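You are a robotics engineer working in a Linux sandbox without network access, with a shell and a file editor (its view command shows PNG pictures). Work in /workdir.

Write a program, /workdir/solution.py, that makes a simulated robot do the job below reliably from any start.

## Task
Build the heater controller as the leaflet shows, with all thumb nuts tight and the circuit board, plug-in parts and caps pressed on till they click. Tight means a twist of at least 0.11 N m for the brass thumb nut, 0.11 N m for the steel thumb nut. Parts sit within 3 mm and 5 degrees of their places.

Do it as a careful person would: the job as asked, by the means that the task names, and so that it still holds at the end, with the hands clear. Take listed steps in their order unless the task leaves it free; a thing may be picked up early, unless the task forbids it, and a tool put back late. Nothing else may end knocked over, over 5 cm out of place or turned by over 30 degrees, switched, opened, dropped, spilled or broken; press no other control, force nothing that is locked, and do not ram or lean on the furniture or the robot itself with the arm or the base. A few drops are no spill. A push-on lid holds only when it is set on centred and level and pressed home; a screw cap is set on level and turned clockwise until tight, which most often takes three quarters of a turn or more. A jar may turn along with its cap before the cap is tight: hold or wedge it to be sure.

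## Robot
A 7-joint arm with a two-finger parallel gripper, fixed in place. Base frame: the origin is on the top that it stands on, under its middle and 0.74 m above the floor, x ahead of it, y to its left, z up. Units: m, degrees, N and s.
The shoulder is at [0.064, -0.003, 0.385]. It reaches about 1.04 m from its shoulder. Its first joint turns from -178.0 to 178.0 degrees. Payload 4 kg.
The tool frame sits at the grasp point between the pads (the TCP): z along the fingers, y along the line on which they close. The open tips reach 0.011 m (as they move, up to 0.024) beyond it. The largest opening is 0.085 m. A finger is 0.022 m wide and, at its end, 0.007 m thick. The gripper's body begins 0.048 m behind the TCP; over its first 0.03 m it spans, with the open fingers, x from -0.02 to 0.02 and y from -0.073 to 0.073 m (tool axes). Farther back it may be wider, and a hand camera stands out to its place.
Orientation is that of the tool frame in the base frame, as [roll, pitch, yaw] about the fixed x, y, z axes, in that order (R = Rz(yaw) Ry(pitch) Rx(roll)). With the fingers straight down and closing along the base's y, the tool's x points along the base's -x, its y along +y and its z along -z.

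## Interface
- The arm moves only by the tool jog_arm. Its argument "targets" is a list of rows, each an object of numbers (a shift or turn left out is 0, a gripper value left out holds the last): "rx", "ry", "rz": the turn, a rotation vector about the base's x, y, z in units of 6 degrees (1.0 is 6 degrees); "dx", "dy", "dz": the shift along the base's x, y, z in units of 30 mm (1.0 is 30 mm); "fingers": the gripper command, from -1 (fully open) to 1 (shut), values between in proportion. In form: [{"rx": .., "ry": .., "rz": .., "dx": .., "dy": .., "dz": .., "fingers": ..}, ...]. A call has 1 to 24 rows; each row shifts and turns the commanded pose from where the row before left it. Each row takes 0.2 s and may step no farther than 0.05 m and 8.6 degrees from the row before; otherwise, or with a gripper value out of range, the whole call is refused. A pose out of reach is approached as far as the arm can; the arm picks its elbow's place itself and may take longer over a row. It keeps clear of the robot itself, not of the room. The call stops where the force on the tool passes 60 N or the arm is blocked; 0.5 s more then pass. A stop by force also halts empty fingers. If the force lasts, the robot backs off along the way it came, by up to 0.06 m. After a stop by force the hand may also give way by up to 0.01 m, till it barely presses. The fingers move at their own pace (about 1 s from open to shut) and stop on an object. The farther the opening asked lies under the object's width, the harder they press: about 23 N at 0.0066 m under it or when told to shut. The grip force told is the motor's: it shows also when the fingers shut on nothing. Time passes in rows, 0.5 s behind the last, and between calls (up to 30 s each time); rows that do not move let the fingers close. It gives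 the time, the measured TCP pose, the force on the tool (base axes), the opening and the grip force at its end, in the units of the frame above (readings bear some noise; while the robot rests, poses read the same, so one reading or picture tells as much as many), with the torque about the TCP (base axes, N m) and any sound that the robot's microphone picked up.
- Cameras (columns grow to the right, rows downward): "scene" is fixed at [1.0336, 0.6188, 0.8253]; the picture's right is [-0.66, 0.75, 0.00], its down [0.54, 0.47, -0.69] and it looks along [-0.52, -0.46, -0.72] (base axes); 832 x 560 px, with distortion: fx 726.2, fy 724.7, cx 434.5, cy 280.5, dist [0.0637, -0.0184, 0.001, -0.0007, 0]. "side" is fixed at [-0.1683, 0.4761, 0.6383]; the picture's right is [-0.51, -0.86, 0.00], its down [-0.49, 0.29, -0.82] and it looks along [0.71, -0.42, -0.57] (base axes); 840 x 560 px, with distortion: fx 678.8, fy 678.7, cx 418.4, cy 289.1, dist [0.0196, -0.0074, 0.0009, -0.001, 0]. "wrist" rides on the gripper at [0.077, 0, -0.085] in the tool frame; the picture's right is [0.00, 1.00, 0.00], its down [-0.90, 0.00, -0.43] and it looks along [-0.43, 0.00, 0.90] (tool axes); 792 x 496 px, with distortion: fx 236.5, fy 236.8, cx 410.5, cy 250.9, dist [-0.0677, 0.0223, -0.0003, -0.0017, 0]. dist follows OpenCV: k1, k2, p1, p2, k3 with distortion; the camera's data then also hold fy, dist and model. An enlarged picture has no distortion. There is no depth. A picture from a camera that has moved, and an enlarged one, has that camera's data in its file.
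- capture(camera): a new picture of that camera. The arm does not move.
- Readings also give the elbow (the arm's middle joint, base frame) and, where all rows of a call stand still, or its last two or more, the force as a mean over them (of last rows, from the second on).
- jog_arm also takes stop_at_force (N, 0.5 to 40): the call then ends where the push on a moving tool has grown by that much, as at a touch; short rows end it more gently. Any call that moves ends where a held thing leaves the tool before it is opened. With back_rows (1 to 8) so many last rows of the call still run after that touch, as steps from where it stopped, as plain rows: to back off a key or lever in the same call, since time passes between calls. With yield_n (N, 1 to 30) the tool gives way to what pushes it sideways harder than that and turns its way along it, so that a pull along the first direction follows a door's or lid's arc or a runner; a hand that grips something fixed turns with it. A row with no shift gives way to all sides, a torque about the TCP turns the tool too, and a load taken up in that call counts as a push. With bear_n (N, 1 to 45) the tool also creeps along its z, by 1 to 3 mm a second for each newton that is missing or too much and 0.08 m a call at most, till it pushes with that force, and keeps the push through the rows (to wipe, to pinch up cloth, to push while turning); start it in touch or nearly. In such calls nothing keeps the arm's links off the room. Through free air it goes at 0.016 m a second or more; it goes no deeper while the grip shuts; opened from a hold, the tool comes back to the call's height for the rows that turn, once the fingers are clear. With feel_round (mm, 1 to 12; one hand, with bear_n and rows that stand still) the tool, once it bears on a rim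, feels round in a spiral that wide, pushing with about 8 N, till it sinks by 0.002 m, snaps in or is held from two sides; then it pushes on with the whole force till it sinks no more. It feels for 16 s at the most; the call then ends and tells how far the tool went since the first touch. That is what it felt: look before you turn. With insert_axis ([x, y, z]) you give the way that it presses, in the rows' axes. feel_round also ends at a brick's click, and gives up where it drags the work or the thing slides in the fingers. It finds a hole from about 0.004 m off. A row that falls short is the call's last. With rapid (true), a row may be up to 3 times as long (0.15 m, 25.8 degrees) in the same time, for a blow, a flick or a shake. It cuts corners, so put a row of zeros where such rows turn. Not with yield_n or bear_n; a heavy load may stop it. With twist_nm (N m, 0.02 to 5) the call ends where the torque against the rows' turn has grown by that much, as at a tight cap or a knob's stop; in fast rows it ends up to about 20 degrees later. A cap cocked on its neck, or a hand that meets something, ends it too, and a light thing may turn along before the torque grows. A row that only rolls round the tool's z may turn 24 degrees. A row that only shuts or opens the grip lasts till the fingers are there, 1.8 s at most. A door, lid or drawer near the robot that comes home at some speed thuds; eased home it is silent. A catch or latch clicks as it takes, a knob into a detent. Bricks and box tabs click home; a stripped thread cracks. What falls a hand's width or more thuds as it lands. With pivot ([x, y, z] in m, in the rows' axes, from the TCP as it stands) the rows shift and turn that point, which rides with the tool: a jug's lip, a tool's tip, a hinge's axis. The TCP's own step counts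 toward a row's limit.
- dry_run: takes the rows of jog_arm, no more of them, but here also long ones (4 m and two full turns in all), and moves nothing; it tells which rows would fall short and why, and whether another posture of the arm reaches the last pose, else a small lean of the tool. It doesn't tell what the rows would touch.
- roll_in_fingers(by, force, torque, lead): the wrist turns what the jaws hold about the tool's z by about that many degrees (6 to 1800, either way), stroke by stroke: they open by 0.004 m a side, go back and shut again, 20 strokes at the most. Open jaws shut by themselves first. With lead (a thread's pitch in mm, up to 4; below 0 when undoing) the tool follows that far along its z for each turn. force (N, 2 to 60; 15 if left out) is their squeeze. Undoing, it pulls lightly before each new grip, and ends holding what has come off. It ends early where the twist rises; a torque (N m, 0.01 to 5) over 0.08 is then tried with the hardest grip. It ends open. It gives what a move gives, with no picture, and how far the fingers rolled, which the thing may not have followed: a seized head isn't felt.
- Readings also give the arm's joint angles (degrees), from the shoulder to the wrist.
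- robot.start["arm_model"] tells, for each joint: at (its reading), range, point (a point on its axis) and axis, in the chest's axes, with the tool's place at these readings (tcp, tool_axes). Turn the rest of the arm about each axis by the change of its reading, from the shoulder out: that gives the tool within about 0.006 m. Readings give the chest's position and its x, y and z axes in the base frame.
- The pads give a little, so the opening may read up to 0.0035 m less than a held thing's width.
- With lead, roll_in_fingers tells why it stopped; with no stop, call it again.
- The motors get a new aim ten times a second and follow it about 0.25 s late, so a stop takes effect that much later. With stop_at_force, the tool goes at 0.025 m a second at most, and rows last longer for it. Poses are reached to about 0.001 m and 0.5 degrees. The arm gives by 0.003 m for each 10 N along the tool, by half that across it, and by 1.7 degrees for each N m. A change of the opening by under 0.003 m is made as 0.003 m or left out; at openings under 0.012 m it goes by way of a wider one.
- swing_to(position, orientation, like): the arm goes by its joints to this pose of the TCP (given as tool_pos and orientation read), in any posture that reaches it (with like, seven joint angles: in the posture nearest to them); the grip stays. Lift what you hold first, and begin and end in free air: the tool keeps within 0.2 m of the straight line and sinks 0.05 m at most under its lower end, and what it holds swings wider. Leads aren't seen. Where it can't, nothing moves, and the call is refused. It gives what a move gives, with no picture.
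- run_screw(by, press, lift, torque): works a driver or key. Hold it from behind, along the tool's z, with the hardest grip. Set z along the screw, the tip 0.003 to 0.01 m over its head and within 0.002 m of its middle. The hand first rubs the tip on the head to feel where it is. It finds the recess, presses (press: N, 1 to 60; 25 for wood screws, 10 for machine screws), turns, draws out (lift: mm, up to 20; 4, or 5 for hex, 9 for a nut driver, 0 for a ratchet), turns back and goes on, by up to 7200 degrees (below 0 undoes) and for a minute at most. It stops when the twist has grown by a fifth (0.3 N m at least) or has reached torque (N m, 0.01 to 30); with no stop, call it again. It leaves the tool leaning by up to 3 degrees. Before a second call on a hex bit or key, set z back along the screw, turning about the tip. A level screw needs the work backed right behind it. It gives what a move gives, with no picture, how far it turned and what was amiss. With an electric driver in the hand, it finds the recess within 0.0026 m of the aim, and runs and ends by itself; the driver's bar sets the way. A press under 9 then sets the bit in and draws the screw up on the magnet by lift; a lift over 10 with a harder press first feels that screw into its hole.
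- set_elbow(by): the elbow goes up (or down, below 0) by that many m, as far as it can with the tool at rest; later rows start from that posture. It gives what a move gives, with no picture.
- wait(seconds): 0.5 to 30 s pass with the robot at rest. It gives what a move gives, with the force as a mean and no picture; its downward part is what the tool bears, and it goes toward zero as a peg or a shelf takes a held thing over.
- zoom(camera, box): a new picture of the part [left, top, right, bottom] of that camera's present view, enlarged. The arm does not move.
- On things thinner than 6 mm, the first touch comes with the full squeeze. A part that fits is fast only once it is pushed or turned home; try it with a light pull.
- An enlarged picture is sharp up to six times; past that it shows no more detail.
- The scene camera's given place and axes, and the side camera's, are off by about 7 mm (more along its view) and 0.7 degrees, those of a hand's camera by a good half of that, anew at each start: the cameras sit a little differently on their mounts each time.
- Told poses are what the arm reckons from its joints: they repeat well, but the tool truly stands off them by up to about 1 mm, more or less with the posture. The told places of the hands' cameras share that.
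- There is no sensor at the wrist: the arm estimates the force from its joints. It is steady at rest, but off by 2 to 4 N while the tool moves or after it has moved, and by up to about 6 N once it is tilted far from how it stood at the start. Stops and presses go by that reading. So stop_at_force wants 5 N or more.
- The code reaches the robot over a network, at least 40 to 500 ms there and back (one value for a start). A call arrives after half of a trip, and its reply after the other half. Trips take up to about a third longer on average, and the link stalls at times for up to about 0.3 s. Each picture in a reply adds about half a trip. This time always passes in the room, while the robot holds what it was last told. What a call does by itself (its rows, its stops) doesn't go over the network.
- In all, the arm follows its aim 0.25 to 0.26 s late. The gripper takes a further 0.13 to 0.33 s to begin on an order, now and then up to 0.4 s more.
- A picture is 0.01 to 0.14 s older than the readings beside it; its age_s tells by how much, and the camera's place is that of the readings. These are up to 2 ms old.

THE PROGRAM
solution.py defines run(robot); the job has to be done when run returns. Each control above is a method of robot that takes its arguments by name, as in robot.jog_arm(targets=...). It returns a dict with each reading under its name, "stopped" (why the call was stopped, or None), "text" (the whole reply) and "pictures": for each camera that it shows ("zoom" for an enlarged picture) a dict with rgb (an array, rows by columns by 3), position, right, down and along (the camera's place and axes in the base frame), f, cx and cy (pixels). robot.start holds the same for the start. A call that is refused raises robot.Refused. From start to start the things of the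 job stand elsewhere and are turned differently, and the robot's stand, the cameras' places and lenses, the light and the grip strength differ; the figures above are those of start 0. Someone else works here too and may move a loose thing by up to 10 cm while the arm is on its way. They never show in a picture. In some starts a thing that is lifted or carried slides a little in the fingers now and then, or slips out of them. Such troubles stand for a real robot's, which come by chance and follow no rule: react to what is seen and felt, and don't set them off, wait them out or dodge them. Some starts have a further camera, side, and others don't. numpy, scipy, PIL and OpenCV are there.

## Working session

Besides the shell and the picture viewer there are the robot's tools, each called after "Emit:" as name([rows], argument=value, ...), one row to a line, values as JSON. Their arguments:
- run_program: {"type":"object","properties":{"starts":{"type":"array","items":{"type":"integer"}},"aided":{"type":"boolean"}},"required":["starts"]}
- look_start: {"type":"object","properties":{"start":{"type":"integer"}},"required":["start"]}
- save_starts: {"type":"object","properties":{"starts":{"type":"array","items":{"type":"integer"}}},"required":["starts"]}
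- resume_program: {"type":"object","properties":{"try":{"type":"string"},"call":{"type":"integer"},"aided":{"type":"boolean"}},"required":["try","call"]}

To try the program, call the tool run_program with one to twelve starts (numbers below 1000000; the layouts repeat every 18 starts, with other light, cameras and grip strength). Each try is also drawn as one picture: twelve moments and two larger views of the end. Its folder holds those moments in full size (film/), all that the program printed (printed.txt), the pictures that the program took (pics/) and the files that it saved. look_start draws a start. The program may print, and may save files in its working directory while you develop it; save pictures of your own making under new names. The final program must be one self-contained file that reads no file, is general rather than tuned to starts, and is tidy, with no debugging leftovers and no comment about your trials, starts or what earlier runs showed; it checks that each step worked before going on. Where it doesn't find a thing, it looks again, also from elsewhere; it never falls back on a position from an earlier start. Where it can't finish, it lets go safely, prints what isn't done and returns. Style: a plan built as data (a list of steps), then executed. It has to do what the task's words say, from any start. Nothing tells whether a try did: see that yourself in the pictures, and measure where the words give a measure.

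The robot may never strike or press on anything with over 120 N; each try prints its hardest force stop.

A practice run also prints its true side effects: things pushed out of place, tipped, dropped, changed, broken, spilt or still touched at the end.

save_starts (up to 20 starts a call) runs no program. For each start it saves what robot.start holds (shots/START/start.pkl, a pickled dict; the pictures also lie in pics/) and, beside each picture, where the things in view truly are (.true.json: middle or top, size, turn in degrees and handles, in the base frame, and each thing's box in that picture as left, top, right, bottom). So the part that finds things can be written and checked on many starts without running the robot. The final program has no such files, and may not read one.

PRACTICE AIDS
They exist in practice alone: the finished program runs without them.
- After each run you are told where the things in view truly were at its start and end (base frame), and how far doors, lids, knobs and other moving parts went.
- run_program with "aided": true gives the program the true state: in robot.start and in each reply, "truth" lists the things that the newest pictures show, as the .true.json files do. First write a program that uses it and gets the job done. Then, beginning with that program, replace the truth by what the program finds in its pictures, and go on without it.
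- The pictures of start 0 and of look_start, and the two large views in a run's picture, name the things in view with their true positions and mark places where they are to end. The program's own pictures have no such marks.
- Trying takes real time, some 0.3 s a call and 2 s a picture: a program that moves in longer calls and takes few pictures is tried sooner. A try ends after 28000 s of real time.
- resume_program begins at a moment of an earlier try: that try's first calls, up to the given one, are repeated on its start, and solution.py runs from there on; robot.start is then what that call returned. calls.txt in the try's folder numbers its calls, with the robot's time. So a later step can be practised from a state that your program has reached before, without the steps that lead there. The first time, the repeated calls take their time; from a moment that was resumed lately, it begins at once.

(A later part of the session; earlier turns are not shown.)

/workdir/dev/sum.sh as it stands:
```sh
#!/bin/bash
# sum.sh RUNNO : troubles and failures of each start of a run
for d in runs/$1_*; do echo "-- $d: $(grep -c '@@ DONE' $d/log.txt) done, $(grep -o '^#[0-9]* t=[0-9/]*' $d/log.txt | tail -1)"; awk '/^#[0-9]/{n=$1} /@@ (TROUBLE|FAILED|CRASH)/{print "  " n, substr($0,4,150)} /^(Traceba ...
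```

Emit:
run_program(starts=[108,109,110,111,112,113,114,115])

```text
start 108: the program ran to its end; ended at 2602 s after 964 calls; force stops 0; side effects: none; picture: runs/027_start108/film.png
truly, at the start (base frame, m): gold heat sink middle [0.882, 0.109, 0.017], turned -100.0 degrees; white relay middle [0.759, 0.179, 0.021], turned 172.0 degrees; silver socket panel middle [0.287, -0.051, 0.036], turned -180.0 degrees; black mains panel middle [0.287, -0.109, 0.036], turned -180.0 degrees; teal vent panel middle [0.307, 0.056, 0.036], turned -180.0 degrees; teal vent panel middle [0.267, 0.003, 0.036], turned -180.0 degrees; black controller lid middle [0.76, -0.045, 0.027], turned -180.0 degrees; brass thumb nut middle [0.398, -0.087, 0.017], turned -86.0 degrees; brass thumb nut middle [0.281, 0.201, 0.006], turned 33.0 degrees; green circuit board middle [0.322, 0.13, 0.024], turned -180.0 degrees; red fuse middle [0.393, -0.044, 0.018], turned -136.0 degrees; blue timer module middle [0.756, 0.107, 0.018], turned -72.0 degrees; yellow capacitor middle [0.509, 0.099, 0.018], turned -100.0 degrees; purple sensor module middle [0.394, 0.127, 0.018], turned -38.0 degrees; steel thumb nut middle [0.427, 0.17, 0.017], turned 115.0 degrees; steel thumb nut middle [0.352, 0.183, 0.017], turned 116.0 degrees
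truly, at the end (base frame, m): gold heat sink middle [0.573, -0.01, 0.024], turned 0.0 degrees; white relay middle [0.573, -0.01, 0.04], turned 180.0 degrees; silver socket panel middle [0.523, 0.053, 0.043], turned 180.0 degrees; black mains panel middle [0.522, -0.072, 0.043], turned 180.0 degrees; teal vent panel middle [0.613, -0.011, 0.043], turned 90.0 degrees; teal vent panel middle [0.433, -0.01, 0.043], turned 90.0 degrees; black controller lid middle [0.523, -0.01, 0.076], turned 180.0 degrees; brass thumb nut middle [0.572, -0.035, 0.056], turned -21.0 degrees; brass thumb nut middle [0.573, 0.013, 0.056], turned 81.0 degrees; green circuit board middle [0.492, -0.03, 0.031], turned 180.0 degrees; red fuse middle [0.524, -0.03, 0.042], turned 179.0 degrees; blue timer module middle [0.503, -0.03, 0.042], turned -1.0 degrees; yellow capacitor middle [0.482, -0.03, 0.042], turned 0.0 degrees; purple sensor module middle [0.461, -0.03, 0.042], turned 0.0 degrees; steel thumb nut middle [0.433, -0.069, 0.076], turned -110.0 degrees; steel thumb nut middle [0.612, 0.048, 0.076], turned -9.0 degrees
seated 18 troubles 0

start 109: the program ran to its end; ended at 2611 s after 1103 calls; force stops 0; side effects: none; picture: runs/027_start109/film.png
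truly, at the start (base frame, m): gold heat sink middle [0.883, 0.118, 0.017], turned 99.0 degrees; white relay middle [0.791, 0.113, 0.021], turned -40.0 degrees; silver socket panel middle [0.337, -0.101, 0.036], turned -180.0 degrees; black mains panel middle [0.337, -0.159, 0.036], turned -180.0 degrees; teal vent panel middle [0.357, 0.006, 0.036], turned -180.0 degrees; teal vent panel middle [0.317, -0.047, 0.036], turned -180.0 degrees; black controller lid middle [0.81, -0.095, 0.027], turned -180.0 degrees; brass thumb nut middle [0.333, 0.148, 0.008], turned -154.0 degrees; brass thumb nut middle [0.466, 0.08, 0.017], turned 163.0 degrees; green circuit board middle [0.372, 0.08, 0.024], turned -180.0 degrees; red fuse middle [0.691, 0.008, 0.018], turned 79.0 degrees; blue timer module middle [0.575, 0.125, 0.018], turned -16.0 degrees; yellow capacitor middle [0.732, 0.045, 0.018], turned -161.0 degrees; purple sensor module middle [0.598, 0.047, 0.018], turned 161.0 degrees; steel thumb nut middle [0.52, 0.046, 0.017], turned -178.0 degrees; steel thumb nut middle [0.265, 0.026, 0.017], turned 35.0 degrees
truly, at the end (base frame, m): gold heat sink middle [0.623, -0.06, 0.024], turned -180.0 degrees; white relay middle [0.623, -0.059, 0.04], turned 0.0 degrees; silver socket panel middle [0.572, 0.002, 0.043], turned -180.0 degrees; black mains panel middle [0.573, -0.122, 0.043], turned -180.0 degrees; teal vent panel middle [0.483, -0.061, 0.043], turned 90.0 degrees; teal vent panel middle [0.663, -0.059, 0.043], turned 90.0 degrees; black controller lid middle [0.573, -0.061, 0.076], turned -180.0 degrees; brass thumb nut middle [0.623, -0.084, 0.056], turned 111.0 degrees; brass thumb nut middle [0.623, -0.036, 0.056], turned -166.0 degrees;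 green circuit board middle [0.543, -0.08, 0.031], turned -180.0 degrees; red fuse middle [0.574, -0.08, 0.042], turned 180.0 degrees; blue timer module middle [0.553, -0.08, 0.042], turned 180.0 degrees; yellow capacitor middle [0.532, -0.08, 0.042], turned -180.0 degrees; purple sensor module middle [0.511, -0.08, 0.042], turned 180.0 degrees; steel thumb nut middle [0.662, -0.001, 0.076], turned -50.0 degrees; steel thumb nut middle [0.484, -0.119, 0.076], turned 162.0 degrees
seated 18 troubles 4

start 110: the program ran to its end; ended at 2738 s after 1061 calls; force stops 0; side effects: none; picture: runs/027_start110/film.png
truly, at the start (base frame, m): gold heat sink middle [0.861, -0.349, 0.017], turned -64.0 degrees; white relay middle [0.805, -0.244, 0.021], turned -63.0 degrees; silver socket panel middle [0.343, -0.062, 0.036], turned 135.0 degrees; black mains panel middle [0.303, -0.103, 0.036], turned 135.0 degrees; teal vent panel middle [0.433, -0.001, 0.036], turned 135.0 degrees; teal vent panel middle [0.368, -0.01, 0.036], turned 135.0 degrees; black controller lid middle [0.682, -0.392, 0.027], turned 135.0 degrees; brass thumb nut middle [0.458, 0.153, 0.017], turned 99.0 degrees; brass thumb nut middle [0.317, 0.102, 0.006], turned -173.0 degrees; green circuit board middle [0.496, 0.041, 0.024], turned 135.0 degrees; red fuse middle [0.499, -0.044, 0.018], turned -24.0 degrees; blue timer module middle [0.526, -0.024, 0.018], turned 69.0 degrees; yellow capacitor middle [0.766, -0.16, 0.018], turned 7.0 degrees; purple sensor module middle [0.641, 0.0, 0.011], turned 23.0 degrees; steel thumb nut middle [0.244, -0.11, 0.017], turned -97.0 degrees; steel thumb nut middle [0.44, 0.2, 0.008], turned 144.0 degrees
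truly, at the end (base frame, m): gold heat sink middle [0.575, -0.236, 0.024], turned -45.0 degrees; white relay middle [0.575, -0.236, 0.04], turned 135.0 degrees; silver socket panel middle [0.584, -0.155, 0.043], turned 135.0 degrees; black mains panel middle [0.495, -0.243, 0.043], turned 135.0 degrees; teal vent panel middle [0.475, -0.136, 0.043], turned 45.0 degrees; teal vent panel middle [0.603, -0.263, 0.043], turned 45.0 degrees; black controller lid middle [0.539, -0.2, 0.076], turned 135.0 degrees; brass thumb nut middle [0.558, -0.252, 0.056], turned 19.0 degrees; brass thumb nut middle [0.592, -0.218, 0.056], turned -163.0 degrees; green circuit board middle [0.504, -0.193, 0.031], turned 135.0 degrees; red fuse middle [0.526, -0.215, 0.042], turned -45.0 degrees; blue timer module middle [0.511, -0.2, 0.042], turned 136.0 degrees; yellow capacitor middle [0.496, -0.185, 0.042], turned -44.0 degrees; purple sensor module middle [0.482, -0.171, 0.042], turned -45.0 degrees; steel thumb nut middle [0.644, -0.221, 0.076], turned -141.0 degrees; steel thumb nut middle [0.435, -0.179, 0.076], turned -167.0 degrees
seated 18 troubles 2

start 111: the program ran to its end; ended at 2871 s after 1155 calls; force stops 0; side effects: none; picture: runs/027_start111/film.png
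truly, at the start (base frame, m): gold heat sink middle [0.865, 0.164, 0.017], turned 61.0 degrees; white relay middle [0.767, 0.177, 0.021], turned -86.0 degrees; silver socket panel middle [0.287, -0.001, 0.036], turned -180.0 degrees; black mains panel middle [0.287, -0.059, 0.036], turned -180.0 degrees; teal vent panel middle [0.307, 0.106, 0.036], turned -180.0 degrees; teal vent panel middle [0.267, 0.053, 0.036], turned -180.0 degrees; black controller lid middle [0.76, 0.005, 0.027], turned -180.0 degrees; brass thumb nut middle [0.4, 0.124, 0.017], turned 37.0 degrees; brass thumb nut middle [0.256, 0.199, 0.017], turned -22.0 degrees; green circuit board middle [0.322, 0.18, 0.024], turned -180.0 degrees; red fuse middle [0.716, 0.231, 0.018], turned 35.0 degrees; blue timer module middle [0.761, 0.234, 0.018], turned 68.0 degrees; yellow capacitor middle [0.202, 0.256, 0.009], turned 113.0 degrees; purple sensor module middle [0.418, 0.254, 0.009], turned 102.0 degrees; steel thumb nut middle [0.264, -0.129, 0.017], turned 123.0 degrees; steel thumb nut middle [0.305, 0.253, 0.008], turned 176.0 degrees
truly, at the end (base frame, m): gold heat sink middle [0.571, 0.04, 0.024], turned -180.0 degrees; white relay middle [0.572, 0.04, 0.04], turned 180.0 degrees; silver socket panel middle [0.522, 0.102, 0.043], turned 180.0 degrees; black mains panel middle [0.521, -0.022, 0.043], turned 180.0 degrees; teal vent panel middle [0.432, 0.04, 0.043], turned 90.0 degrees; teal vent panel middle [0.612, 0.039, 0.043], turned -90.0 degrees; black controller lid middle [0.522, 0.039, 0.076], turned 180.0 degrees; brass thumb nut middle [0.572, 0.016, 0.056], turned -174.0 degrees; brass thumb nut middle [0.572, 0.064, 0.056], turned -171.0 degrees; green circuit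 board middle [0.492, 0.02, 0.031], turned 180.0 degrees; red fuse middle [0.524, 0.02, 0.042], turned 0.0 degrees; blue timer module middle [0.503, 0.02, 0.042], turned 0.0 degrees; yellow capacitor middle [0.482, 0.02, 0.042], turned 0.0 degrees; purple sensor module middle [0.461, 0.02, 0.042], turned -1.0 degrees; steel thumb nut middle [0.433, -0.019, 0.076], turned -114.0 degrees; steel thumb nut middle [0.611, 0.098, 0.076], turned 36.0 degrees
seated 18 troubles 0

start 112: the program ran to its end; ended at 2580 s after 995 calls; force stops 0; side effects: none; picture: runs/027_start112/film.png
truly, at the start (base frame, m): gold heat sink middle [0.848, 0.161, 0.017], turned -13.0 degrees; white relay middle [0.747, 0.165, 0.021], turned -180.0 degrees; silver socket panel middle [0.287, -0.001, 0.036], turned -180.0 degrees; black mains panel middle [0.287, -0.059, 0.036], turned -180.0 degrees; teal vent panel middle [0.307, 0.106, 0.036], turned -180.0 degrees; teal vent panel middle [0.267, 0.053, 0.036], turned -180.0 degrees; black controller lid middle [0.76, 0.005, 0.027], turned -180.0 degrees; brass thumb nut middle [0.145, 0.203, 0.008], turned 97.0 degrees; brass thumb nut middle [0.503, 0.257, 0.008], turned -176.0 degrees; green circuit board middle [0.322, 0.18, 0.024], turned -180.0 degrees; red fuse middle [0.592, 0.151, 0.018], turned 174.0 degrees; blue timer module middle [0.703, 0.142, 0.018], turned 8.0 degrees; yellow capacitor middle [0.719, 0.229, 0.018], turned -25.0 degrees; purple sensor module middle [0.451, 0.177, 0.018], turned -75.0 degrees; steel thumb nut middle [0.511, 0.135, 0.017], turned 137.0 degrees; steel thumb nut middle [0.397, 0.042, 0.017], turned 60.0 degrees
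truly, at the end (base frame, m): gold heat sink middle [0.572, 0.041, 0.024], turned 180.0 degrees; white relay middle [0.573, 0.041, 0.04], turned -180.0 degrees; silver socket panel middle [0.523, 0.103, 0.043], turned 180.0 degrees; black mains panel middle [0.522, -0.022, 0.043], turned -180.0 degrees; teal vent panel middle [0.612, 0.041, 0.043], turned -90.0 degrees; teal vent panel middle [0.432, 0.04, 0.043], turned 90.0 degrees; black controller lid middle [0.523, 0.04, 0.076], turned 180.0 degrees; brass thumb nut middle [0.572, 0.016, 0.056], turned 134.0 degrees; brass thumb nut middle [0.572, 0.064, 0.056], turned 112.0 degrees; green circuit board middle [0.492, 0.02, 0.031], turned -180.0 degrees; red fuse middle [0.524, 0.02, 0.042], turned 0.0 degrees; blue timer module middle [0.503, 0.02, 0.042], turned 0.0 degrees; yellow capacitor middle [0.482, 0.02, 0.042], turned 0.0 degrees; purple sensor module middle [0.461, 0.02, 0.042], turned 0.0 degrees; steel thumb nut middle [0.611, 0.099, 0.076], turned -69.0 degrees; steel thumb nut middle [0.433, -0.019, 0.076], turned 75.0 degrees
seated 18 troubles 0

start 113: the program ran to its end; ended at 2669 s after 1020 calls; force stops 0; side effects: none; picture: runs/027_start113/film.png
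truly, at the start (base frame, m): gold heat sink middle [0.864, 0.225, 0.017], turned -81.0 degrees; white relay middle [0.715, 0.224, 0.021], turned -86.0 degrees; silver socket panel middle [0.287, 0.099, 0.036], turned -180.0 degrees; black mains panel middle [0.287, 0.041, 0.036], turned -180.0 degrees; teal vent panel middle [0.307, 0.206, 0.036], turned -180.0 degrees; teal vent panel middle [0.267, 0.153, 0.036], turned -180.0 degrees; black controller lid middle [0.76, 0.105, 0.027], turned -180.0 degrees; brass thumb nut middle [0.175, 0.115, 0.017], turned 116.0 degrees; brass thumb nut middle [0.234, 0.239, 0.017], turned 138.0 degrees; green circuit board middle [0.322, 0.28, 0.024], turned -180.0 degrees; red fuse middle [0.814, 0.276, 0.018], turned 88.0 degrees; blue timer module middle [0.476, 0.306, 0.018], turned -154.0 degrees; yellow capacitor middle [0.259, 0.177, 0.018], turned -18.0 degrees; purple sensor module middle [0.351, 0.138, 0.018], turned 2.0 degrees; steel thumb nut middle [0.525, 0.326, 0.017], turned -116.0 degrees; steel thumb nut middle [0.404, 0.109, 0.017], turned 88.0 degrees
truly, at the end (base frame, m): gold heat sink middle [0.573, 0.141, 0.024], turned 0.0 degrees; white relay middle [0.573, 0.14, 0.04], turned 0.0 degrees; silver socket panel middle [0.522, 0.203, 0.043], turned -180.0 degrees; black mains panel middle [0.522, 0.078, 0.043], turned 180.0 degrees; teal vent panel middle [0.612, 0.14, 0.043], turned -90.0 degrees; teal vent panel middle [0.433, 0.141, 0.043], turned -90.0 degrees; black controller lid middle [0.523, 0.14, 0.076], turned 180.0 degrees; brass thumb nut middle [0.572, 0.116, 0.056], turned -99.0 degrees; brass thumb nut middle [0.573, 0.164, 0.056], turned 177.0 degrees; green circuit board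 middle [0.492, 0.12, 0.031], turned -180.0 degrees; red fuse middle [0.524, 0.12, 0.042], turned 0.0 degrees; blue timer module middle [0.503, 0.12, 0.042], turned -180.0 degrees; yellow capacitor middle [0.482, 0.12, 0.042], turned 1.0 degrees; purple sensor module middle [0.461, 0.12, 0.042], turned 0.0 degrees; steel thumb nut middle [0.612, 0.199, 0.076], turned -72.0 degrees; steel thumb nut middle [0.433, 0.081, 0.076], turned -62.0 degrees
seated 18 troubles 0

start 114: the program ran to its end; ended at 2763 s after 956 calls; force stops 0; side effects: none; picture: runs/027_start114/film.png
truly, at the start (base frame, m): gold heat sink middle [0.86, -0.367, 0.017], turned 72.0 degrees; white relay middle [0.819, -0.239, 0.021], turned 111.0 degrees; silver socket panel middle [0.343, -0.062, 0.036], turned 135.0 degrees; black mains panel middle [0.303, -0.103, 0.036], turned 135.0 degrees; teal vent panel middle [0.433, -0.001, 0.036], turned 135.0 degrees; teal vent panel middle [0.368, -0.01, 0.036], turned 135.0 degrees; black controller lid middle [0.684, -0.389, 0.027], turned 133.0 degrees; brass thumb nut middle [0.462, 0.132, 0.017], turned 41.0 degrees; brass thumb nut middle [0.288, 0.069, 0.008], turned -133.0 degrees; green circuit board middle [0.496, 0.041, 0.024], turned 135.0 degrees; red fuse middle [0.726, -0.294, 0.018], turned -23.0 degrees; blue timer module middle [0.597, -0.097, 0.018], turned -144.0 degrees; yellow capacitor middle [0.697, -0.236, 0.018], turned -169.0 degrees; purple sensor module middle [0.771, -0.337, 0.018], turned -171.0 degrees; steel thumb nut middle [0.622, -0.131, 0.017], turned 113.0 degrees; steel thumb nut middle [0.425, -0.066, 0.017], turned 175.0 degrees
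truly, at the end (base frame, m): gold heat sink middle [0.576, -0.235, 0.024], turned 135.0 degrees; white relay middle [0.575, -0.235, 0.04], turned -45.0 degrees; silver socket panel middle [0.584, -0.155, 0.043], turned 135.0 degrees; black mains panel middle [0.495, -0.243, 0.043], turned 135.0 degrees; teal vent panel middle [0.603, -0.263, 0.043], turned 45.0 degrees; teal vent panel middle [0.476, -0.136, 0.043], turned -135.0 degrees; black controller lid middle [0.54, -0.2, 0.076], turned 135.0 degrees; brass thumb nut middle [0.592, -0.218, 0.056], turned -67.0 degrees; brass thumb nut middle [0.558, -0.252, 0.056], turned -130.0 degrees; green circuit board middle [0.504, -0.192, 0.031], turned 135.0 degrees; red fuse middle [0.526, -0.215, 0.042], turned -45.0 degrees; blue timer module middle [0.511, -0.2, 0.042], turned -45.0 degrees; yellow capacitor middle [0.497, -0.185, 0.042], turned 136.0 degrees; purple sensor module middle [0.482, -0.17, 0.042], turned -45.0 degrees; steel thumb nut middle [0.435, -0.178, 0.076], turned -174.0 degrees; steel thumb nut middle [0.644, -0.221, 0.076], turned -69.0 degrees
seated 18 troubles 0

start 115: the program ran to its end; ended at 2402 s after 1003 calls; force stops 0; side effects: none; picture: runs/027_start115/film.png
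truly, at the start (base frame, m): gold heat sink middle [0.861, 0.235, 0.017], turned -125.0 degrees; white relay middle [0.747, 0.215, 0.021], turned -180.0 degrees; silver socket panel middle [0.287, 0.049, 0.036], turned -180.0 degrees; black mains panel middle [0.287, -0.009, 0.036], turned -180.0 degrees; teal vent panel middle [0.307, 0.156, 0.036], turned -180.0 degrees; teal vent panel middle [0.267, 0.103, 0.036], turned -180.0 degrees; black controller lid middle [0.76, 0.055, 0.027], turned -180.0 degrees; brass thumb nut middle [0.196, 0.299, 0.006], turned 68.0 degrees; brass thumb nut middle [0.445, 0.213, 0.017], turned 158.0 degrees; green circuit board middle [0.322, 0.23, 0.024], turned -180.0 degrees; red fuse middle [0.676, 0.157, 0.018], turned -123.0 degrees; blue timer module middle [0.627, 0.285, 0.018], turned 103.0 degrees; yellow capacitor middle [0.494, 0.182, 0.018], turned -8.0 degrees; purple sensor module middle [0.892, 0.155, 0.01], turned 0.0 degrees; steel thumb nut middle [0.5, 0.281, 0.017], turned -179.0 degrees; steel thumb nut middle [0.197, 0.16, 0.017], turned 126.0 degrees
truly, at the end (base frame, m): gold heat sink middle [0.573, 0.09, 0.024], turned -180.0 degrees; white relay middle [0.573, 0.09, 0.04], turned -180.0 degrees; silver socket panel middle [0.522, 0.153, 0.043], turned 180.0 degrees; black mains panel middle [0.522, 0.028, 0.043], turned 180.0 degrees; teal vent panel middle [0.613, 0.09, 0.043], turned -90.0 degrees; teal vent panel middle [0.433, 0.09, 0.043], turned -90.0 degrees; black controller lid middle [0.522, 0.09, 0.076], turned 180.0 degrees; brass thumb nut middle [0.572, 0.066, 0.056], turned -149.0 degrees; brass thumb nut middle [0.572, 0.114, 0.056], turned 51.0 degrees; green circuit board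 middle [0.492, 0.07, 0.031], turned 180.0 degrees; red fuse middle [0.524, 0.07, 0.042], turned 0.0 degrees; blue timer module middle [0.503, 0.07, 0.042], turned 0.0 degrees; yellow capacitor middle [0.482, 0.07, 0.042], turned 0.0 degrees; purple sensor module middle [0.461, 0.07, 0.042], turned -180.0 degrees; steel thumb nut middle [0.433, 0.031, 0.076], turned 141.0 degrees; steel thumb nut middle [0.611, 0.149, 0.076], turned -37.0 degrees
seated 18 troubles 0
```

```bash
cd /workdir; ls runs | tail -20; grep "@@ TROUBLE" runs/027_*/log.txt; dev/sum.sh 027; cat build.sh; wc -l src/*
```

```text
023_start16
023_start17
024_start15
025_start15
026_start100
026_start101
026_start102
026_start103
026_start104
026_start105
026_start106
026_start107
027_start108
027_start109
027_start110
027_start111
027_start112
027_start113
027_start114
027_start115
runs/027_start109/log.txt:@@ TROUBLE brass nut the brass nut does not sit right
runs/027_start109/log.txt:@@ TROUBLE brass nut the brass nut does not sit right
runs/027_start109/log.txt:@@ TROUBLE brass nut the brass nut is stuck
runs/027_start109/log.txt:@@ TROUBLE steel nut the steel nut has slipped out
runs/027_start110/log.txt:@@ TROUBLE red plug the red plug is no longer where it was
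runs/027_start110/log.txt:@@ TROUBLE blue plug the blue plug has slipped out
-- runs/027_start108: 18 done, #964 t=2601/2228
-- runs/027_start109: 18 done, #1103 t=2611/2253
  #202 TROUBLE brass nut the brass nut does not sit right
  #217 TROUBLE brass nut the brass nut does not sit right
  #232 TROUBLE brass nut the brass nut is stuck
  #937 TROUBLE steel nut the steel nut has slipped out
-- runs/027_start110: 18 done, #1061 t=2738/2290
  #304 TROUBLE red plug the red plug is no longer where it was
  #400 TROUBLE blue plug the blue plug has slipped out
-- runs/027_start111: 18 done, #1155 t=2871/2353
-- runs/027_start112: 18 done, #995 t=2579/2219
-- runs/027_start113: 18 done, #1020 t=2668/2250
-- runs/027_start114: 18 done, #956 t=2762/2252
-- runs/027_start115: 18 done, #1003 t=2402/2117
#!/bin/sh
# usage: build.sh [dev script]   (no argument = final file)
cd /workdir
if [ -z "$1" ]; then cat src/*.py > solution.py; else cat src/*.py dev/hook.py "$@" > solution.py; fi
python3 -m py_compile solution.py
   211 src/10_geometry.py
   320 src/20_models.py
   300 src/30_vision.py
   207 src/35_finder.py
   220 src/40_arm.py
   455 src/50_bench.py
   263 src/60_grasps.py
   374 src/70_skills.py
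    59 src/80_plan.py
  2409 total
```

```bash
cd /workdir; cat src/70_skills.py src/80_plan.py
```

```text
# ------------------------------------------------------------------------------------ handling parts

CARRY_HEIGHT = 0.085        # of a carried part's underside over the chassis' plate
THREAD_PITCH = 0.8          # mm
ATTEMPTS, SEARCHES = 10, 3


class Fitter:
    """Takes parts up, carries them, fits them and checks them."""

    def __init__(self, place):
        self.place, self.hand, self.planner = place, place.hand, Planner(place)
        self.grasp = self.origin = None     # how the last part was held, and where it was taken from

    def take(self, part, grasp, access):
        """Closes the fingers on a part that lies at rest."""
        place, hand = self.place, self.hand
        hand.grip(access.opening)
        place.travel(part.pose @ grasp.pose @ shift(z=-APPROACH), access.angles)
        view, seen = hand.look(part.corners, 0.008), Body(part.shape, part.pose)
        if refine([view], seen, spread(1, 0.15, 0.3, 1), place.obstacles(part), 0.002) > 0.6 * part.score:
            part.pose = seen.pose
        elif part.doubted is None or np.linalg.norm(part.middle - part.doubted) > 0.002:
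            part.doubted = part.middle
            place.misses.append(part.pose @ grasp.pose)
            raise Trouble(f"the {part.name} is no longer where it was")
        goal = part.pose @ grasp.pose
        blocked = hand.move(goal @ shift(z=-0.022), 0.01) or hand.move(goal, 0.005, stop_at_force=12)
        if not blocked:
            hand.grip(0)
        if blocked or not max(grasp.width - 0.0045, MM) < hand.width < grasp.width + 0.003:
            place.misses.append(goal)
            self.let_go(part, access.opening)
            raise Trouble(f"the {part.name} was not gripped")
        x, _, z = (inverse(hand.tool) @ goal)[:3, 3]
        self.grasp, self.origin = replace(grasp), replace(access, place=part.pose)
        part.pose, part.held = shift(x, 0, z) @ inverse(grasp.pose), True

    def leave_brink(self, part):
        """Brings a small part that was taken near the table's edge inwards while it is still low."""
        place, hand, balls = self.place, self.hand, self.place.balls(self.hand.width)
        corners, bench = apply(hand.tool, part.corners), place.bench.pose
        margins = np.array(TABLE_HIGH) * MM - apply(inverse(bench), corners.mean(0))[:2]
        inward = bench[:3, :2] @ np.minimum(margins - 0.075, 0)
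        if not part.kind.is_small or np.linalg.norm(inward) < 0.025:
            return
        for share, height in itertools.product((1, 0.6), (0.012, 0.022, 0.032)):
            raised = shift(z=max(place.level + height - corners[:, 2].min(), 0.005)) @ hand.aim
            way = [shift(*each * inward) @ raised for each in np.linspace(0, share, 9)]
            if clearance(np.vstack([moved(tool, balls) for tool in way]), place.obstacles()) > 0.004:
                if not hand.move(raised, 0.005, stop_at_force=9):
                    hand.move(way[-1], 0.005, stop_at_force=9)
                return

    def lift(self, part):
        """Raises the held part to where it can be carried, but leaves it where it is fast on the chassis."""
        lowest = apply(self.hand.tool, part.corners)[:, 2].min()
        height = max(self.place.bench.pose[2, 3] + CARRY_HEIGHT - lowest, 0.025)
        if self.hand.rise(height, 0.005, stop_at_force=9) and self.still_held(part):
            self.let_go(part, self.origin.opening)
            part.started = gaps(part.middle[None], self.place.riders)[0] < 0.02
            raise Trouble(f"the {part.name} is stuck")

    def let_go(self, part, opening):
        """Opens the fingers and draws them out."""
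        hand = self.hand
        if part.held:
            part.pose, part.held = hand.tool @ part.pose, False
        if apart(hand.aim, hand.tool)[0] > 0.002:
            hand.move(shift(z=hand.tool[2, 3] - hand.aim[2, 3] - MM) @ hand.aim, 0.004)
        hand.grip(opening)
        hand.move(hand.aim @ shift(z=-APPROACH), 0.012)

    def still_held(self, part):
        """Whether the part is in the fingers; if it has slipped out, it is taken to lie right below."""
        if part.held and self.hand.width < max(self.grasp.width - 0.0045, MM):
            part.pose, part.held = self.hand.tool @ part.pose, False
            part.pose[2, 3] = self.place.level + part.kind.perch_height - part.shape.lowest(part.pose[2, :3])
        return part.held

    def see_held(self, part, overviews=(), leeway=0.5 * MM):
        """Measures how the part sits in the fingers, and tells if it showed. Past leeway, it has slid or swung."""
        if not self.still_held(part):
            raise Trouble(f"the {part.name} has slipped out")
        hand, before, firm = self.hand, part.pose, np.r_[np.array([1.0, 0.2, 0.3]) * MM, np.radians([0.5, 2.0, 0.5])]
        sight = unit(part.middle - hand.mount[:3, 3])
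        if part.kind.is_small:  # a second view from nearly the same side would only blur the distance
            overviews = [view for view in overviews if sight @ unit(-apply(inverse(hand.tool), view.eye)) < 0.9]
        views = [hand.look(apply(hand.tool, part.corners), 0.012), *overviews]
        score = refine(views, part, firm, [], 0.002)
        pivot = shift(z=tip_reach(hand.width) - 0.007)
        swung = [pivot @ turn("y", angle) @ inverse(pivot) @ before for angle in np.r_[-40:-10:2, -10:10, 10:41:2]]
        slides = np.arange(-10, 16, 0.25)[:, None] * MM * unit(-hand.tool[2, :3] * (1, 0, 1))
        slides = np.vstack([slides, lattice(np.arange(-8, 8.1, 0.8), [0], np.arange(-8, 12, 0.8)) * MM])
        found = search(views, part.shape, swung, slides, 0.5 * MM, held=True)[:4]
        bodies = [Body(part.shape, pose, held=True) for _, pose in found]
        scores = [refine(views, body, firm / 2, [], 0.001) for body in bodies]
        if not overviews:       # a lone view tells little of the distance along its line of sight
            scores = [each - 15 * abs((body.middle - part.middle) @ sight) for each, body in zip(scores, bodies)]
        if max(scores) > score + (0.06 if apart(part.pose, before)[0] < leeway else 0.0):
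            score, part.pose = max(scores), bodies[int(np.argmax(scores))].pose
        if match(views[:1], part)[0] < 0.3:
            part.pose = before
            return False
        part.score, self.grasp.pose = max(score, 0.5), inverse(part.pose)
        return True

    def hover(self, access, grasp, height):
        """Brings the hand that high over where it holds a part in this grasp at this place."""
        place, tool = self.place, access.place @ grasp.pose
        goal = shift(z=height) @ tool
        angles = place.arm.refine(goal, access.angles)
        if angles is None or not place.arm.within_limits(angles):
            angles = place.arm.posture([goal, tool])[1]
        try:
            place.travel(goal, angles)
        except NoWay:
            place.misses.append(tool)
            raise

    def set_down(self, part, access):
        """Leaves the held part on the bench. If it meets something too high up, tries a little to either side."""
        hand = self.hand
        self.hover(access, self.grasp, 0.04)
        self.see_held(part)
        for aside in (0, 0, *np.outer(np.arange(0.7, 4.5, 0.7), (1, -1)).flat, 0):
            goal = access.place @ shift(y=aside * MM) @ self.grasp.pose
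            hand.move(shift(z=0.02) @ goal, 0.012)
            hand.move(shift(z=-0.7 * MM) @ goal, 0.003, stop_at_force=7)
            if hand.tool[2, 3] < goal[2, 3] + 0.007 or not self.still_held(part):
                break
        self.let_go(part, access.opening)

    def first_access(self, part, aims):
        """The first of the aims that can be met with the part as it is held: (rank, access)."""
        for rank, (allowed, targets) in enumerate(aims):
            if allowed(self.grasp) < np.inf:
                access = self.planner.best_access(part, self.grasp, targets(self.grasp))
                if access.cost < np.inf:
                    return rank, access
        return len(aims), self.origin

    def drag(self, part, least_gain=-np.inf):
        """Draws a hemmed-in part into the open, by pressing lightly on its top. Tells if it could."""
        hand, way = self.hand, self.planner.way_out(part, least_gain)
        if way is None:
            return False
        tool, angles, pull = way
        hand.grip(0)
        self.hover(Access(0.0, tool, angles), Grasp(IDENTITY, 0.0), 0.03)
        hand.rise(-0.045, 0.003, stop_at_force=6)
        hand.move(shift(*pull) @ hand.aim, 0.004, bear_n=6)
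        hand.rise(0.03)
        part.pose = shift(*pull) @ part.pose
        return True

    def make_room(self, part):
        """Draws the chassis, by its relay, a little away from a part that lies beside it. Tells if it could."""
        place, hand, chassis = self.place, self.hand, self.place.chassis
        relay = next((other for other in place.riders[1:] if other.name == "relay"), None)
        side = apply(inverse(chassis.pose), part.middle)[:2] / chassis.shape.half[:2]
        change = shift(*-0.022 * chassis.pose[:3, :2] @ np.trunc(side / np.abs(side).max()))
        beside = np.abs(side).max() > 1 and gaps(apply(part.pose, part.shape.edges[:, :3]), [chassis]).min() < 0.025
        if not (relay and beside and apart(change @ chassis.pose, place.bench.pose)[0] < 0.046):
            return False
        seat = relay.pose
        _, grasp, access = self.planner.best_grasp(relay, seat, lambda grasp: grasp.tilt, lambda grasp: [(0.0, seat)])
        if grasp is None:
            return False
        self.take(relay, grasp, access)
        with suppress(NoWay):
            hand.move(change @ hand.aim, 0.004, stop_at_force=35)
        self.let_go(relay, access.opening)
        relay.pose = seat
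        place.displace_chassis(change)
        place.follow_chassis(hand.watch(chassis.corners))
        return True

    def pick_up(self, part, step, receiver):
        """Finds the part and takes it for the most useful aim that can be met. Gives the aims."""
        place, planner = self.place, self.planner
        for _ in range(4):
            place.locate(part)
            if part.kind.is_panel and not (part.oriented and min(map(lean, part.guises)) < 15):
                place.measure_feet(part)
            aims = planner.aims(part, step, receiver)
            if choice := planner.choose(part, aims):
                part.pose = choice[1].place
                self.take(part, *choice)
                self.leave_brink(part)
                self.lift(part)
                self.see_held(part, leeway=1.3 * MM)
                return aims
            if not (place.check_neighbours(part) or self.drag(part, 0.015) or self.make_room(part) or self.drag(part)):
                break
        place.misses.append(frame(part.middle))
        raise Trouble(f"there is no way to take the {part.name}")

    def fetch(self, part, step, receiver):
        """Gets the part into the hand in a grasp that suits its seat, regrasping as needed."""
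        for _ in range(5):
            aims = self.planner.aims(part, step, receiver) if part.held else self.pick_up(part, step, receiver)
            rank, access = self.first_access(part, aims)
            if rank == 0:
                return access
            self.set_down(part, access)
        raise Trouble(f"the {part.name} won't come upright")

    def align(self, part, step, receiver, access):
        """Brings the held part just over its seat, by pictures that show both, and notes the seat as seen."""
        place, hand = self.place, self.hand
        relative, views = step.nearest_seat(receiver, access.place), []
        for count in range(5):
            around = apply(receiver.pose @ relative, part.shape.corners)
            views.append(hand.look(np.vstack([around, around + step.entry * MM * UP]), 0.03))
            overviews = hand.watch(np.vstack([place.chassis.corners, apply(hand.tool, part.corners)]))
            if count == 0:
                place.follow_chassis(overviews)
                if apart(receiver.pose @ relative, access.place)[0] > 0.006:
                    raise Trouble("the chassis has been moved")
            seen = place.sighted(receiver, views, part)
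            for view in overviews:
                view.camera = seen @ inverse(receiver.pose) @ view.camera
            if not self.see_held(part, overviews):
                raise Trouble(f"the {part.name} can't be made out in the fingers")
            access.place = seen @ relative
            goal = shift(z=(step.entry + 2.5) * MM) @ access.place @ self.grasp.pose
            corners = apply(part.pose, part.shape.corners[:8])
            miss = apply(goal, corners) - apply(hand.tool, corners)
            if count == 4 or np.linalg.norm(miss[:, :2], axis=1).max() < step.play * MM and miss[:, 2].min() > -0.002:
                break
            if count == 0 and miss[:, 2].mean() < -0.006:
                hand.move(goal, 0.008)
            else:
                error = difference(goal, hand.tool)
                hand.move(nudged(hand.aim, error * (0.75 if np.abs(miss).max() < 0.0015 else 1)), 0.004)

    def put_in(self, part, step, receiver, access):
        """Lowers the held part into its seat, or as far as it goes onto its thread."""
        hand, rim = self.hand, (step.entry - 2.5) * MM

        def height():
            return (hand.tool @ part.pose)[2, 3] - access.place[2, 3] if self.still_held(part) else 0.0

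        self.hover(access, self.grasp, (step.entry + 22) * MM)
        for attempt in range(4):
            self.align(part, step, receiver, access)
            hand.heard = ""
            hand.rise(-height() - 0.003, 0.004, stop_at_force=7)
            if attempt and height() > rim:
                hand.feel(12, 2)
            if step.fastening == "press" and not hand.clicked and self.still_held(part):
                hand.rise(-height() - 0.013, 0.002, stop_at_force=22)
            elif step.fastening == "lay" and 0.0025 < height() < rim:
                hand.rise(-height() - 0.005, 0.004, stop_at_force=12)
            if step.fastening != "lay" and not hand.clicked:
                self.see_held(part)
            if not self.still_held(part):
                raise Trouble(f"the {part.name} has slipped out")
            if hand.clicked or height() < (rim / 2 if step.fastening == "lay" else rim):
                return
            if hand.move(shift(z=(step.entry + 5) * MM) @ access.place @ self.grasp.pose, 0.005, stop_at_force=9):
                return
        raise Trouble(f"the {part.name} does not go in")

    def push(self, part, access, force):
        """Presses on the middle of a part with the shut fingers."""
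        hand = self.hand
        top = frame((0, 0, part.shape.corners[:, 2].max()), self.grasp.pose[:3, :3]) @ shift(z=-tip_reach(0))
        over = max(part.pose[2, 3] - access.place[2, 3], 0) + 0.015
        hand.grip(0)
        self.hover(access, Grasp(top, 0.0), over)
        hand.rise(-over - 0.02, 0.003, stop_at_force=force)
        hand.move(shift(z=over + 0.03) @ access.place @ top, 0.012)

    def lay(self, part, access):
        """Lets go of the part, or eases it down if it has been let go of too high."""
        if part.held:
            self.let_go(part, access.opening)
        else:
            self.push(part, access, 12)
        return True

    def press(self, part, access):
        """Lets go and, if the part hasn't clicked yet, pushes it home. Tells if it clicked."""
        if part.held:
            self.let_go(part, access.opening)
        if not self.hand.clicked:
            self.push(part, access, 38)
        return self.hand.clicked

    def screw(self, part, access):
        """Runs a nut down its stud and tightens it, then once more and harder. Tells if it got tight."""
        hand, stops = self.hand, 0
        if not part.held:
            self.take(part, self.grasp, access)
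        for _ in range(7):
            force, torque = 15 + 10 * stops, 0.14 + 0.06 * stops
            stopped = hand.do("roll_in_fingers", by=900, force=force, torque=torque, lead=THREAD_PITCH)
            stops = stops + 1 if "twist" in (stopped or "") else 0
            if stops == 2 or hand.width < 0.01:
                break
            centred = access.place[:3, 3] + (self.grasp.pose[2, 3] + MM) * UP
            hand.move(frame(centred, hand.aim[:3, :3]), 0.002, stop_at_force=8)
        self.let_go(part, access.opening)
        return stops == 2

    def check(self, part, step, receiver, access):
        """Looks at the part from two sides and tells whether it sits in its seat."""
        place, hand, relative = self.place, self.hand, step.nearest_seat(receiver, access.place)
        part.pose = access.place
        views = [hand.look(part.corners, 0.025)]
        with suppress(NoWay):
            place.travel(*place.vantage(part, views))
            views.append(hand.look(part.corners, 0.025))
        place.follow_chassis(hand.watch(place.chassis.corners))
        part.pose, others = receiver.pose @ relative, place.obstacles(part)
        seat = place.sighted(receiver, views, part) @ relative
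        shifts = grid(0.0015, 0.0005, np.arange(-1.5, step.entry + 6, 0.5) * MM)
        part.pose = search(views, part.shape, [seat], shifts, 0.0005, others, points=200)[0][1]
        part.score = refine(views, part, spread(0.7, 1, 1, 1), others, 0.001)
        miss, angle = difference(part.pose, seat)[:3], apart(part.pose, seat)[1]
        access.place = receiver.pose @ relative
        part.pose = access.place @ inverse(seat) @ part.pose
        part.started = part.score > 0.45 and miss[2] < (step.entry - 1.5) * MM
        return part.score > 0.45 and np.hypot(*miss[:2]) < 0.0035 and abs(miss[2]) < 0.002 and angle < 4

    def recover(self, part, afresh):
        """Gets the hand back into free air after a trouble; to begin afresh, puts the part back where it was."""
        with suppress(*SETBACKS):
            if not self.still_held(part):
                self.hand.rise(0.03)
                return
            self.lift(part)
            if afresh:
                self.set_down(part, self.origin)

    def fit_part(self, part, step):
        """Does one step of the plan and tells whether it worked. A part that won't go home is taken out again."""
        receiver = next((other for other in self.place.parts if other.name == step.onto), self.place.chassis)
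        fasten, access = {"lay": self.lay, "press": self.press, "screw": self.screw}[step.fastening], None
        for attempt in range(ATTEMPTS):
            try:
                started, part.started = part.started, False
                if not (started and access) or attempt % 3 == 2:
                    access = self.fetch(part, step, receiver)
                    self.put_in(part, step, receiver, access)
                fast = fasten(part, access)
                if not self.check(part, step, receiver, access):
                    raise Trouble(f"the {part.name} does not sit right")
                if not fast:
                    raise Trouble(f"the {part.name} is not fast yet")
                part.seated = True
                return True
            except SETBACKS as trouble:
                print(f"Trouble: {trouble}.")
                self.recover(part, afresh=attempt % 2 == 1)
                if part.searches == SEARCHES:
                    break
        return False

    def withdraw(self):
        """Puts down whatever is still in the fingers and takes the hand clear."""
        part = self.place.held
        with suppress(*SETBACKS):
            if part and self.still_held(part):
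                self.set_down(part, self.origin)
        with suppress(*SETBACKS):
            if part and self.still_held(part):
                self.hand.rise(self.place.level - self.hand.tool[2, 3], 0.005, stop_at_force=6)
                self.let_go(part, self.origin.opening)
            self.hand.rise(0.08)


# ---------------------------------------------------------------------------------------- the plan

@dataclass
class Step:
    """One part, where it goes and how it is made fast there."""
    part: str
    seat: tuple                     # x, y, z in mm and the yaw, in the frame of what it goes onto
    entry: float                    # how high over its seat it first meets what takes it, mm
    play: float                     # how near it has to be brought over the seat, mm
    fastening: str = "lay"          # lay, press or screw
    most_tilt: float = 41           # how far the fingers may slant against its axis, degrees
    onto: str = "chassis"

    def suits(self, grasp):
        centred = np.linalg.norm(grasp.pose[:2, 3]) < 1.6 * MM
        return grasp.tilt < self.most_tilt and (centred or self.fastening != "screw")

    def seats(self, receiver):
        """The poses in which the part sits rightly."""
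        first = receiver.pose @ shift(*np.array(self.seat[:3]) * MM) @ turn("z", self.seat[3])
        return [first @ turn("z", yaw) for yaw in np.arange(0, 360, 360 / (KINDS[self.part].symmetry or 12))]

    def nearest_seat(self, receiver, pose):
        """The seat that is turned most like this pose, in the receiver's frame."""
        return inverse(receiver.pose) @ min(self.seats(receiver), key=lambda seat: apart(seat, pose)[1])


PLAN = [
    Step("heat sink", (50, 0, 0, 0), STUD_TOP, 0.9),
    Step("relay", (50, 0, 12, 0), STUD_TOP - 12, 0.9),
    *[Step("brass nut", (x, y, 32.2, 0), STUD_TOP - 32.2, 0.7, "screw", 4) for x, y in STUDS],
    Step("circuit board", (*BOARD_MIDDLE, STANDOFF_TOP, 0), PEG_TOP - STANDOFF_TOP, 0.7, "press", 16),
    *[Step(f"{colour} plug", (x, 0, 3.95, 0), 7, 0.4, "press", 11, "circuit board") for colour, x in SOCKETS.items()],
    Step("silver panel", (0, 60.04, 0, 0), POST_TOP, 0.45),
    Step("black panel", (0, -60.04, 0, 0), POST_TOP, 0.45),
    *[Step("vent panel", (x, 0, 0, 90), POST_TOP, 0.45) for x in (90.04, -90.04)],
    Step("lid", (0, 0, POST_TOP, 0), SHAFT_TOP - POST_TOP, 0.7),
    *[Step("steel nut", (x, y, LID_TOP, 0), LID_STUD_TOP - LID_TOP, 0.7, "screw", 4) for x, y in LID_STUDS],
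    *[Step(f"{colour} cap", (x, y, 54.4, 0), SHAFT_TOP - 54.4, 0.6, "press", 11) for colour, (x, y) in SHAFTS.items()],
]


def run(robot):
    place = Workplace(robot, [step.part for step in PLAN])
    fitter = Fitter(place)
    try:
        place.find_chassis()
        place.calibrate()
        place.survey()
        for step, part in zip(PLAN, place.parts):
            if not part.seated and not fitter.fit_part(part, step):
                break
    except SETBACKS as trouble:
        print(f"Trouble: {trouble}.")
    fitter.withdraw()
    missing = [part.name for part in place.parts if not part.seated]
    print(f"Not done: {', '.join(missing)}." if missing else "The heater controller is built.")
```

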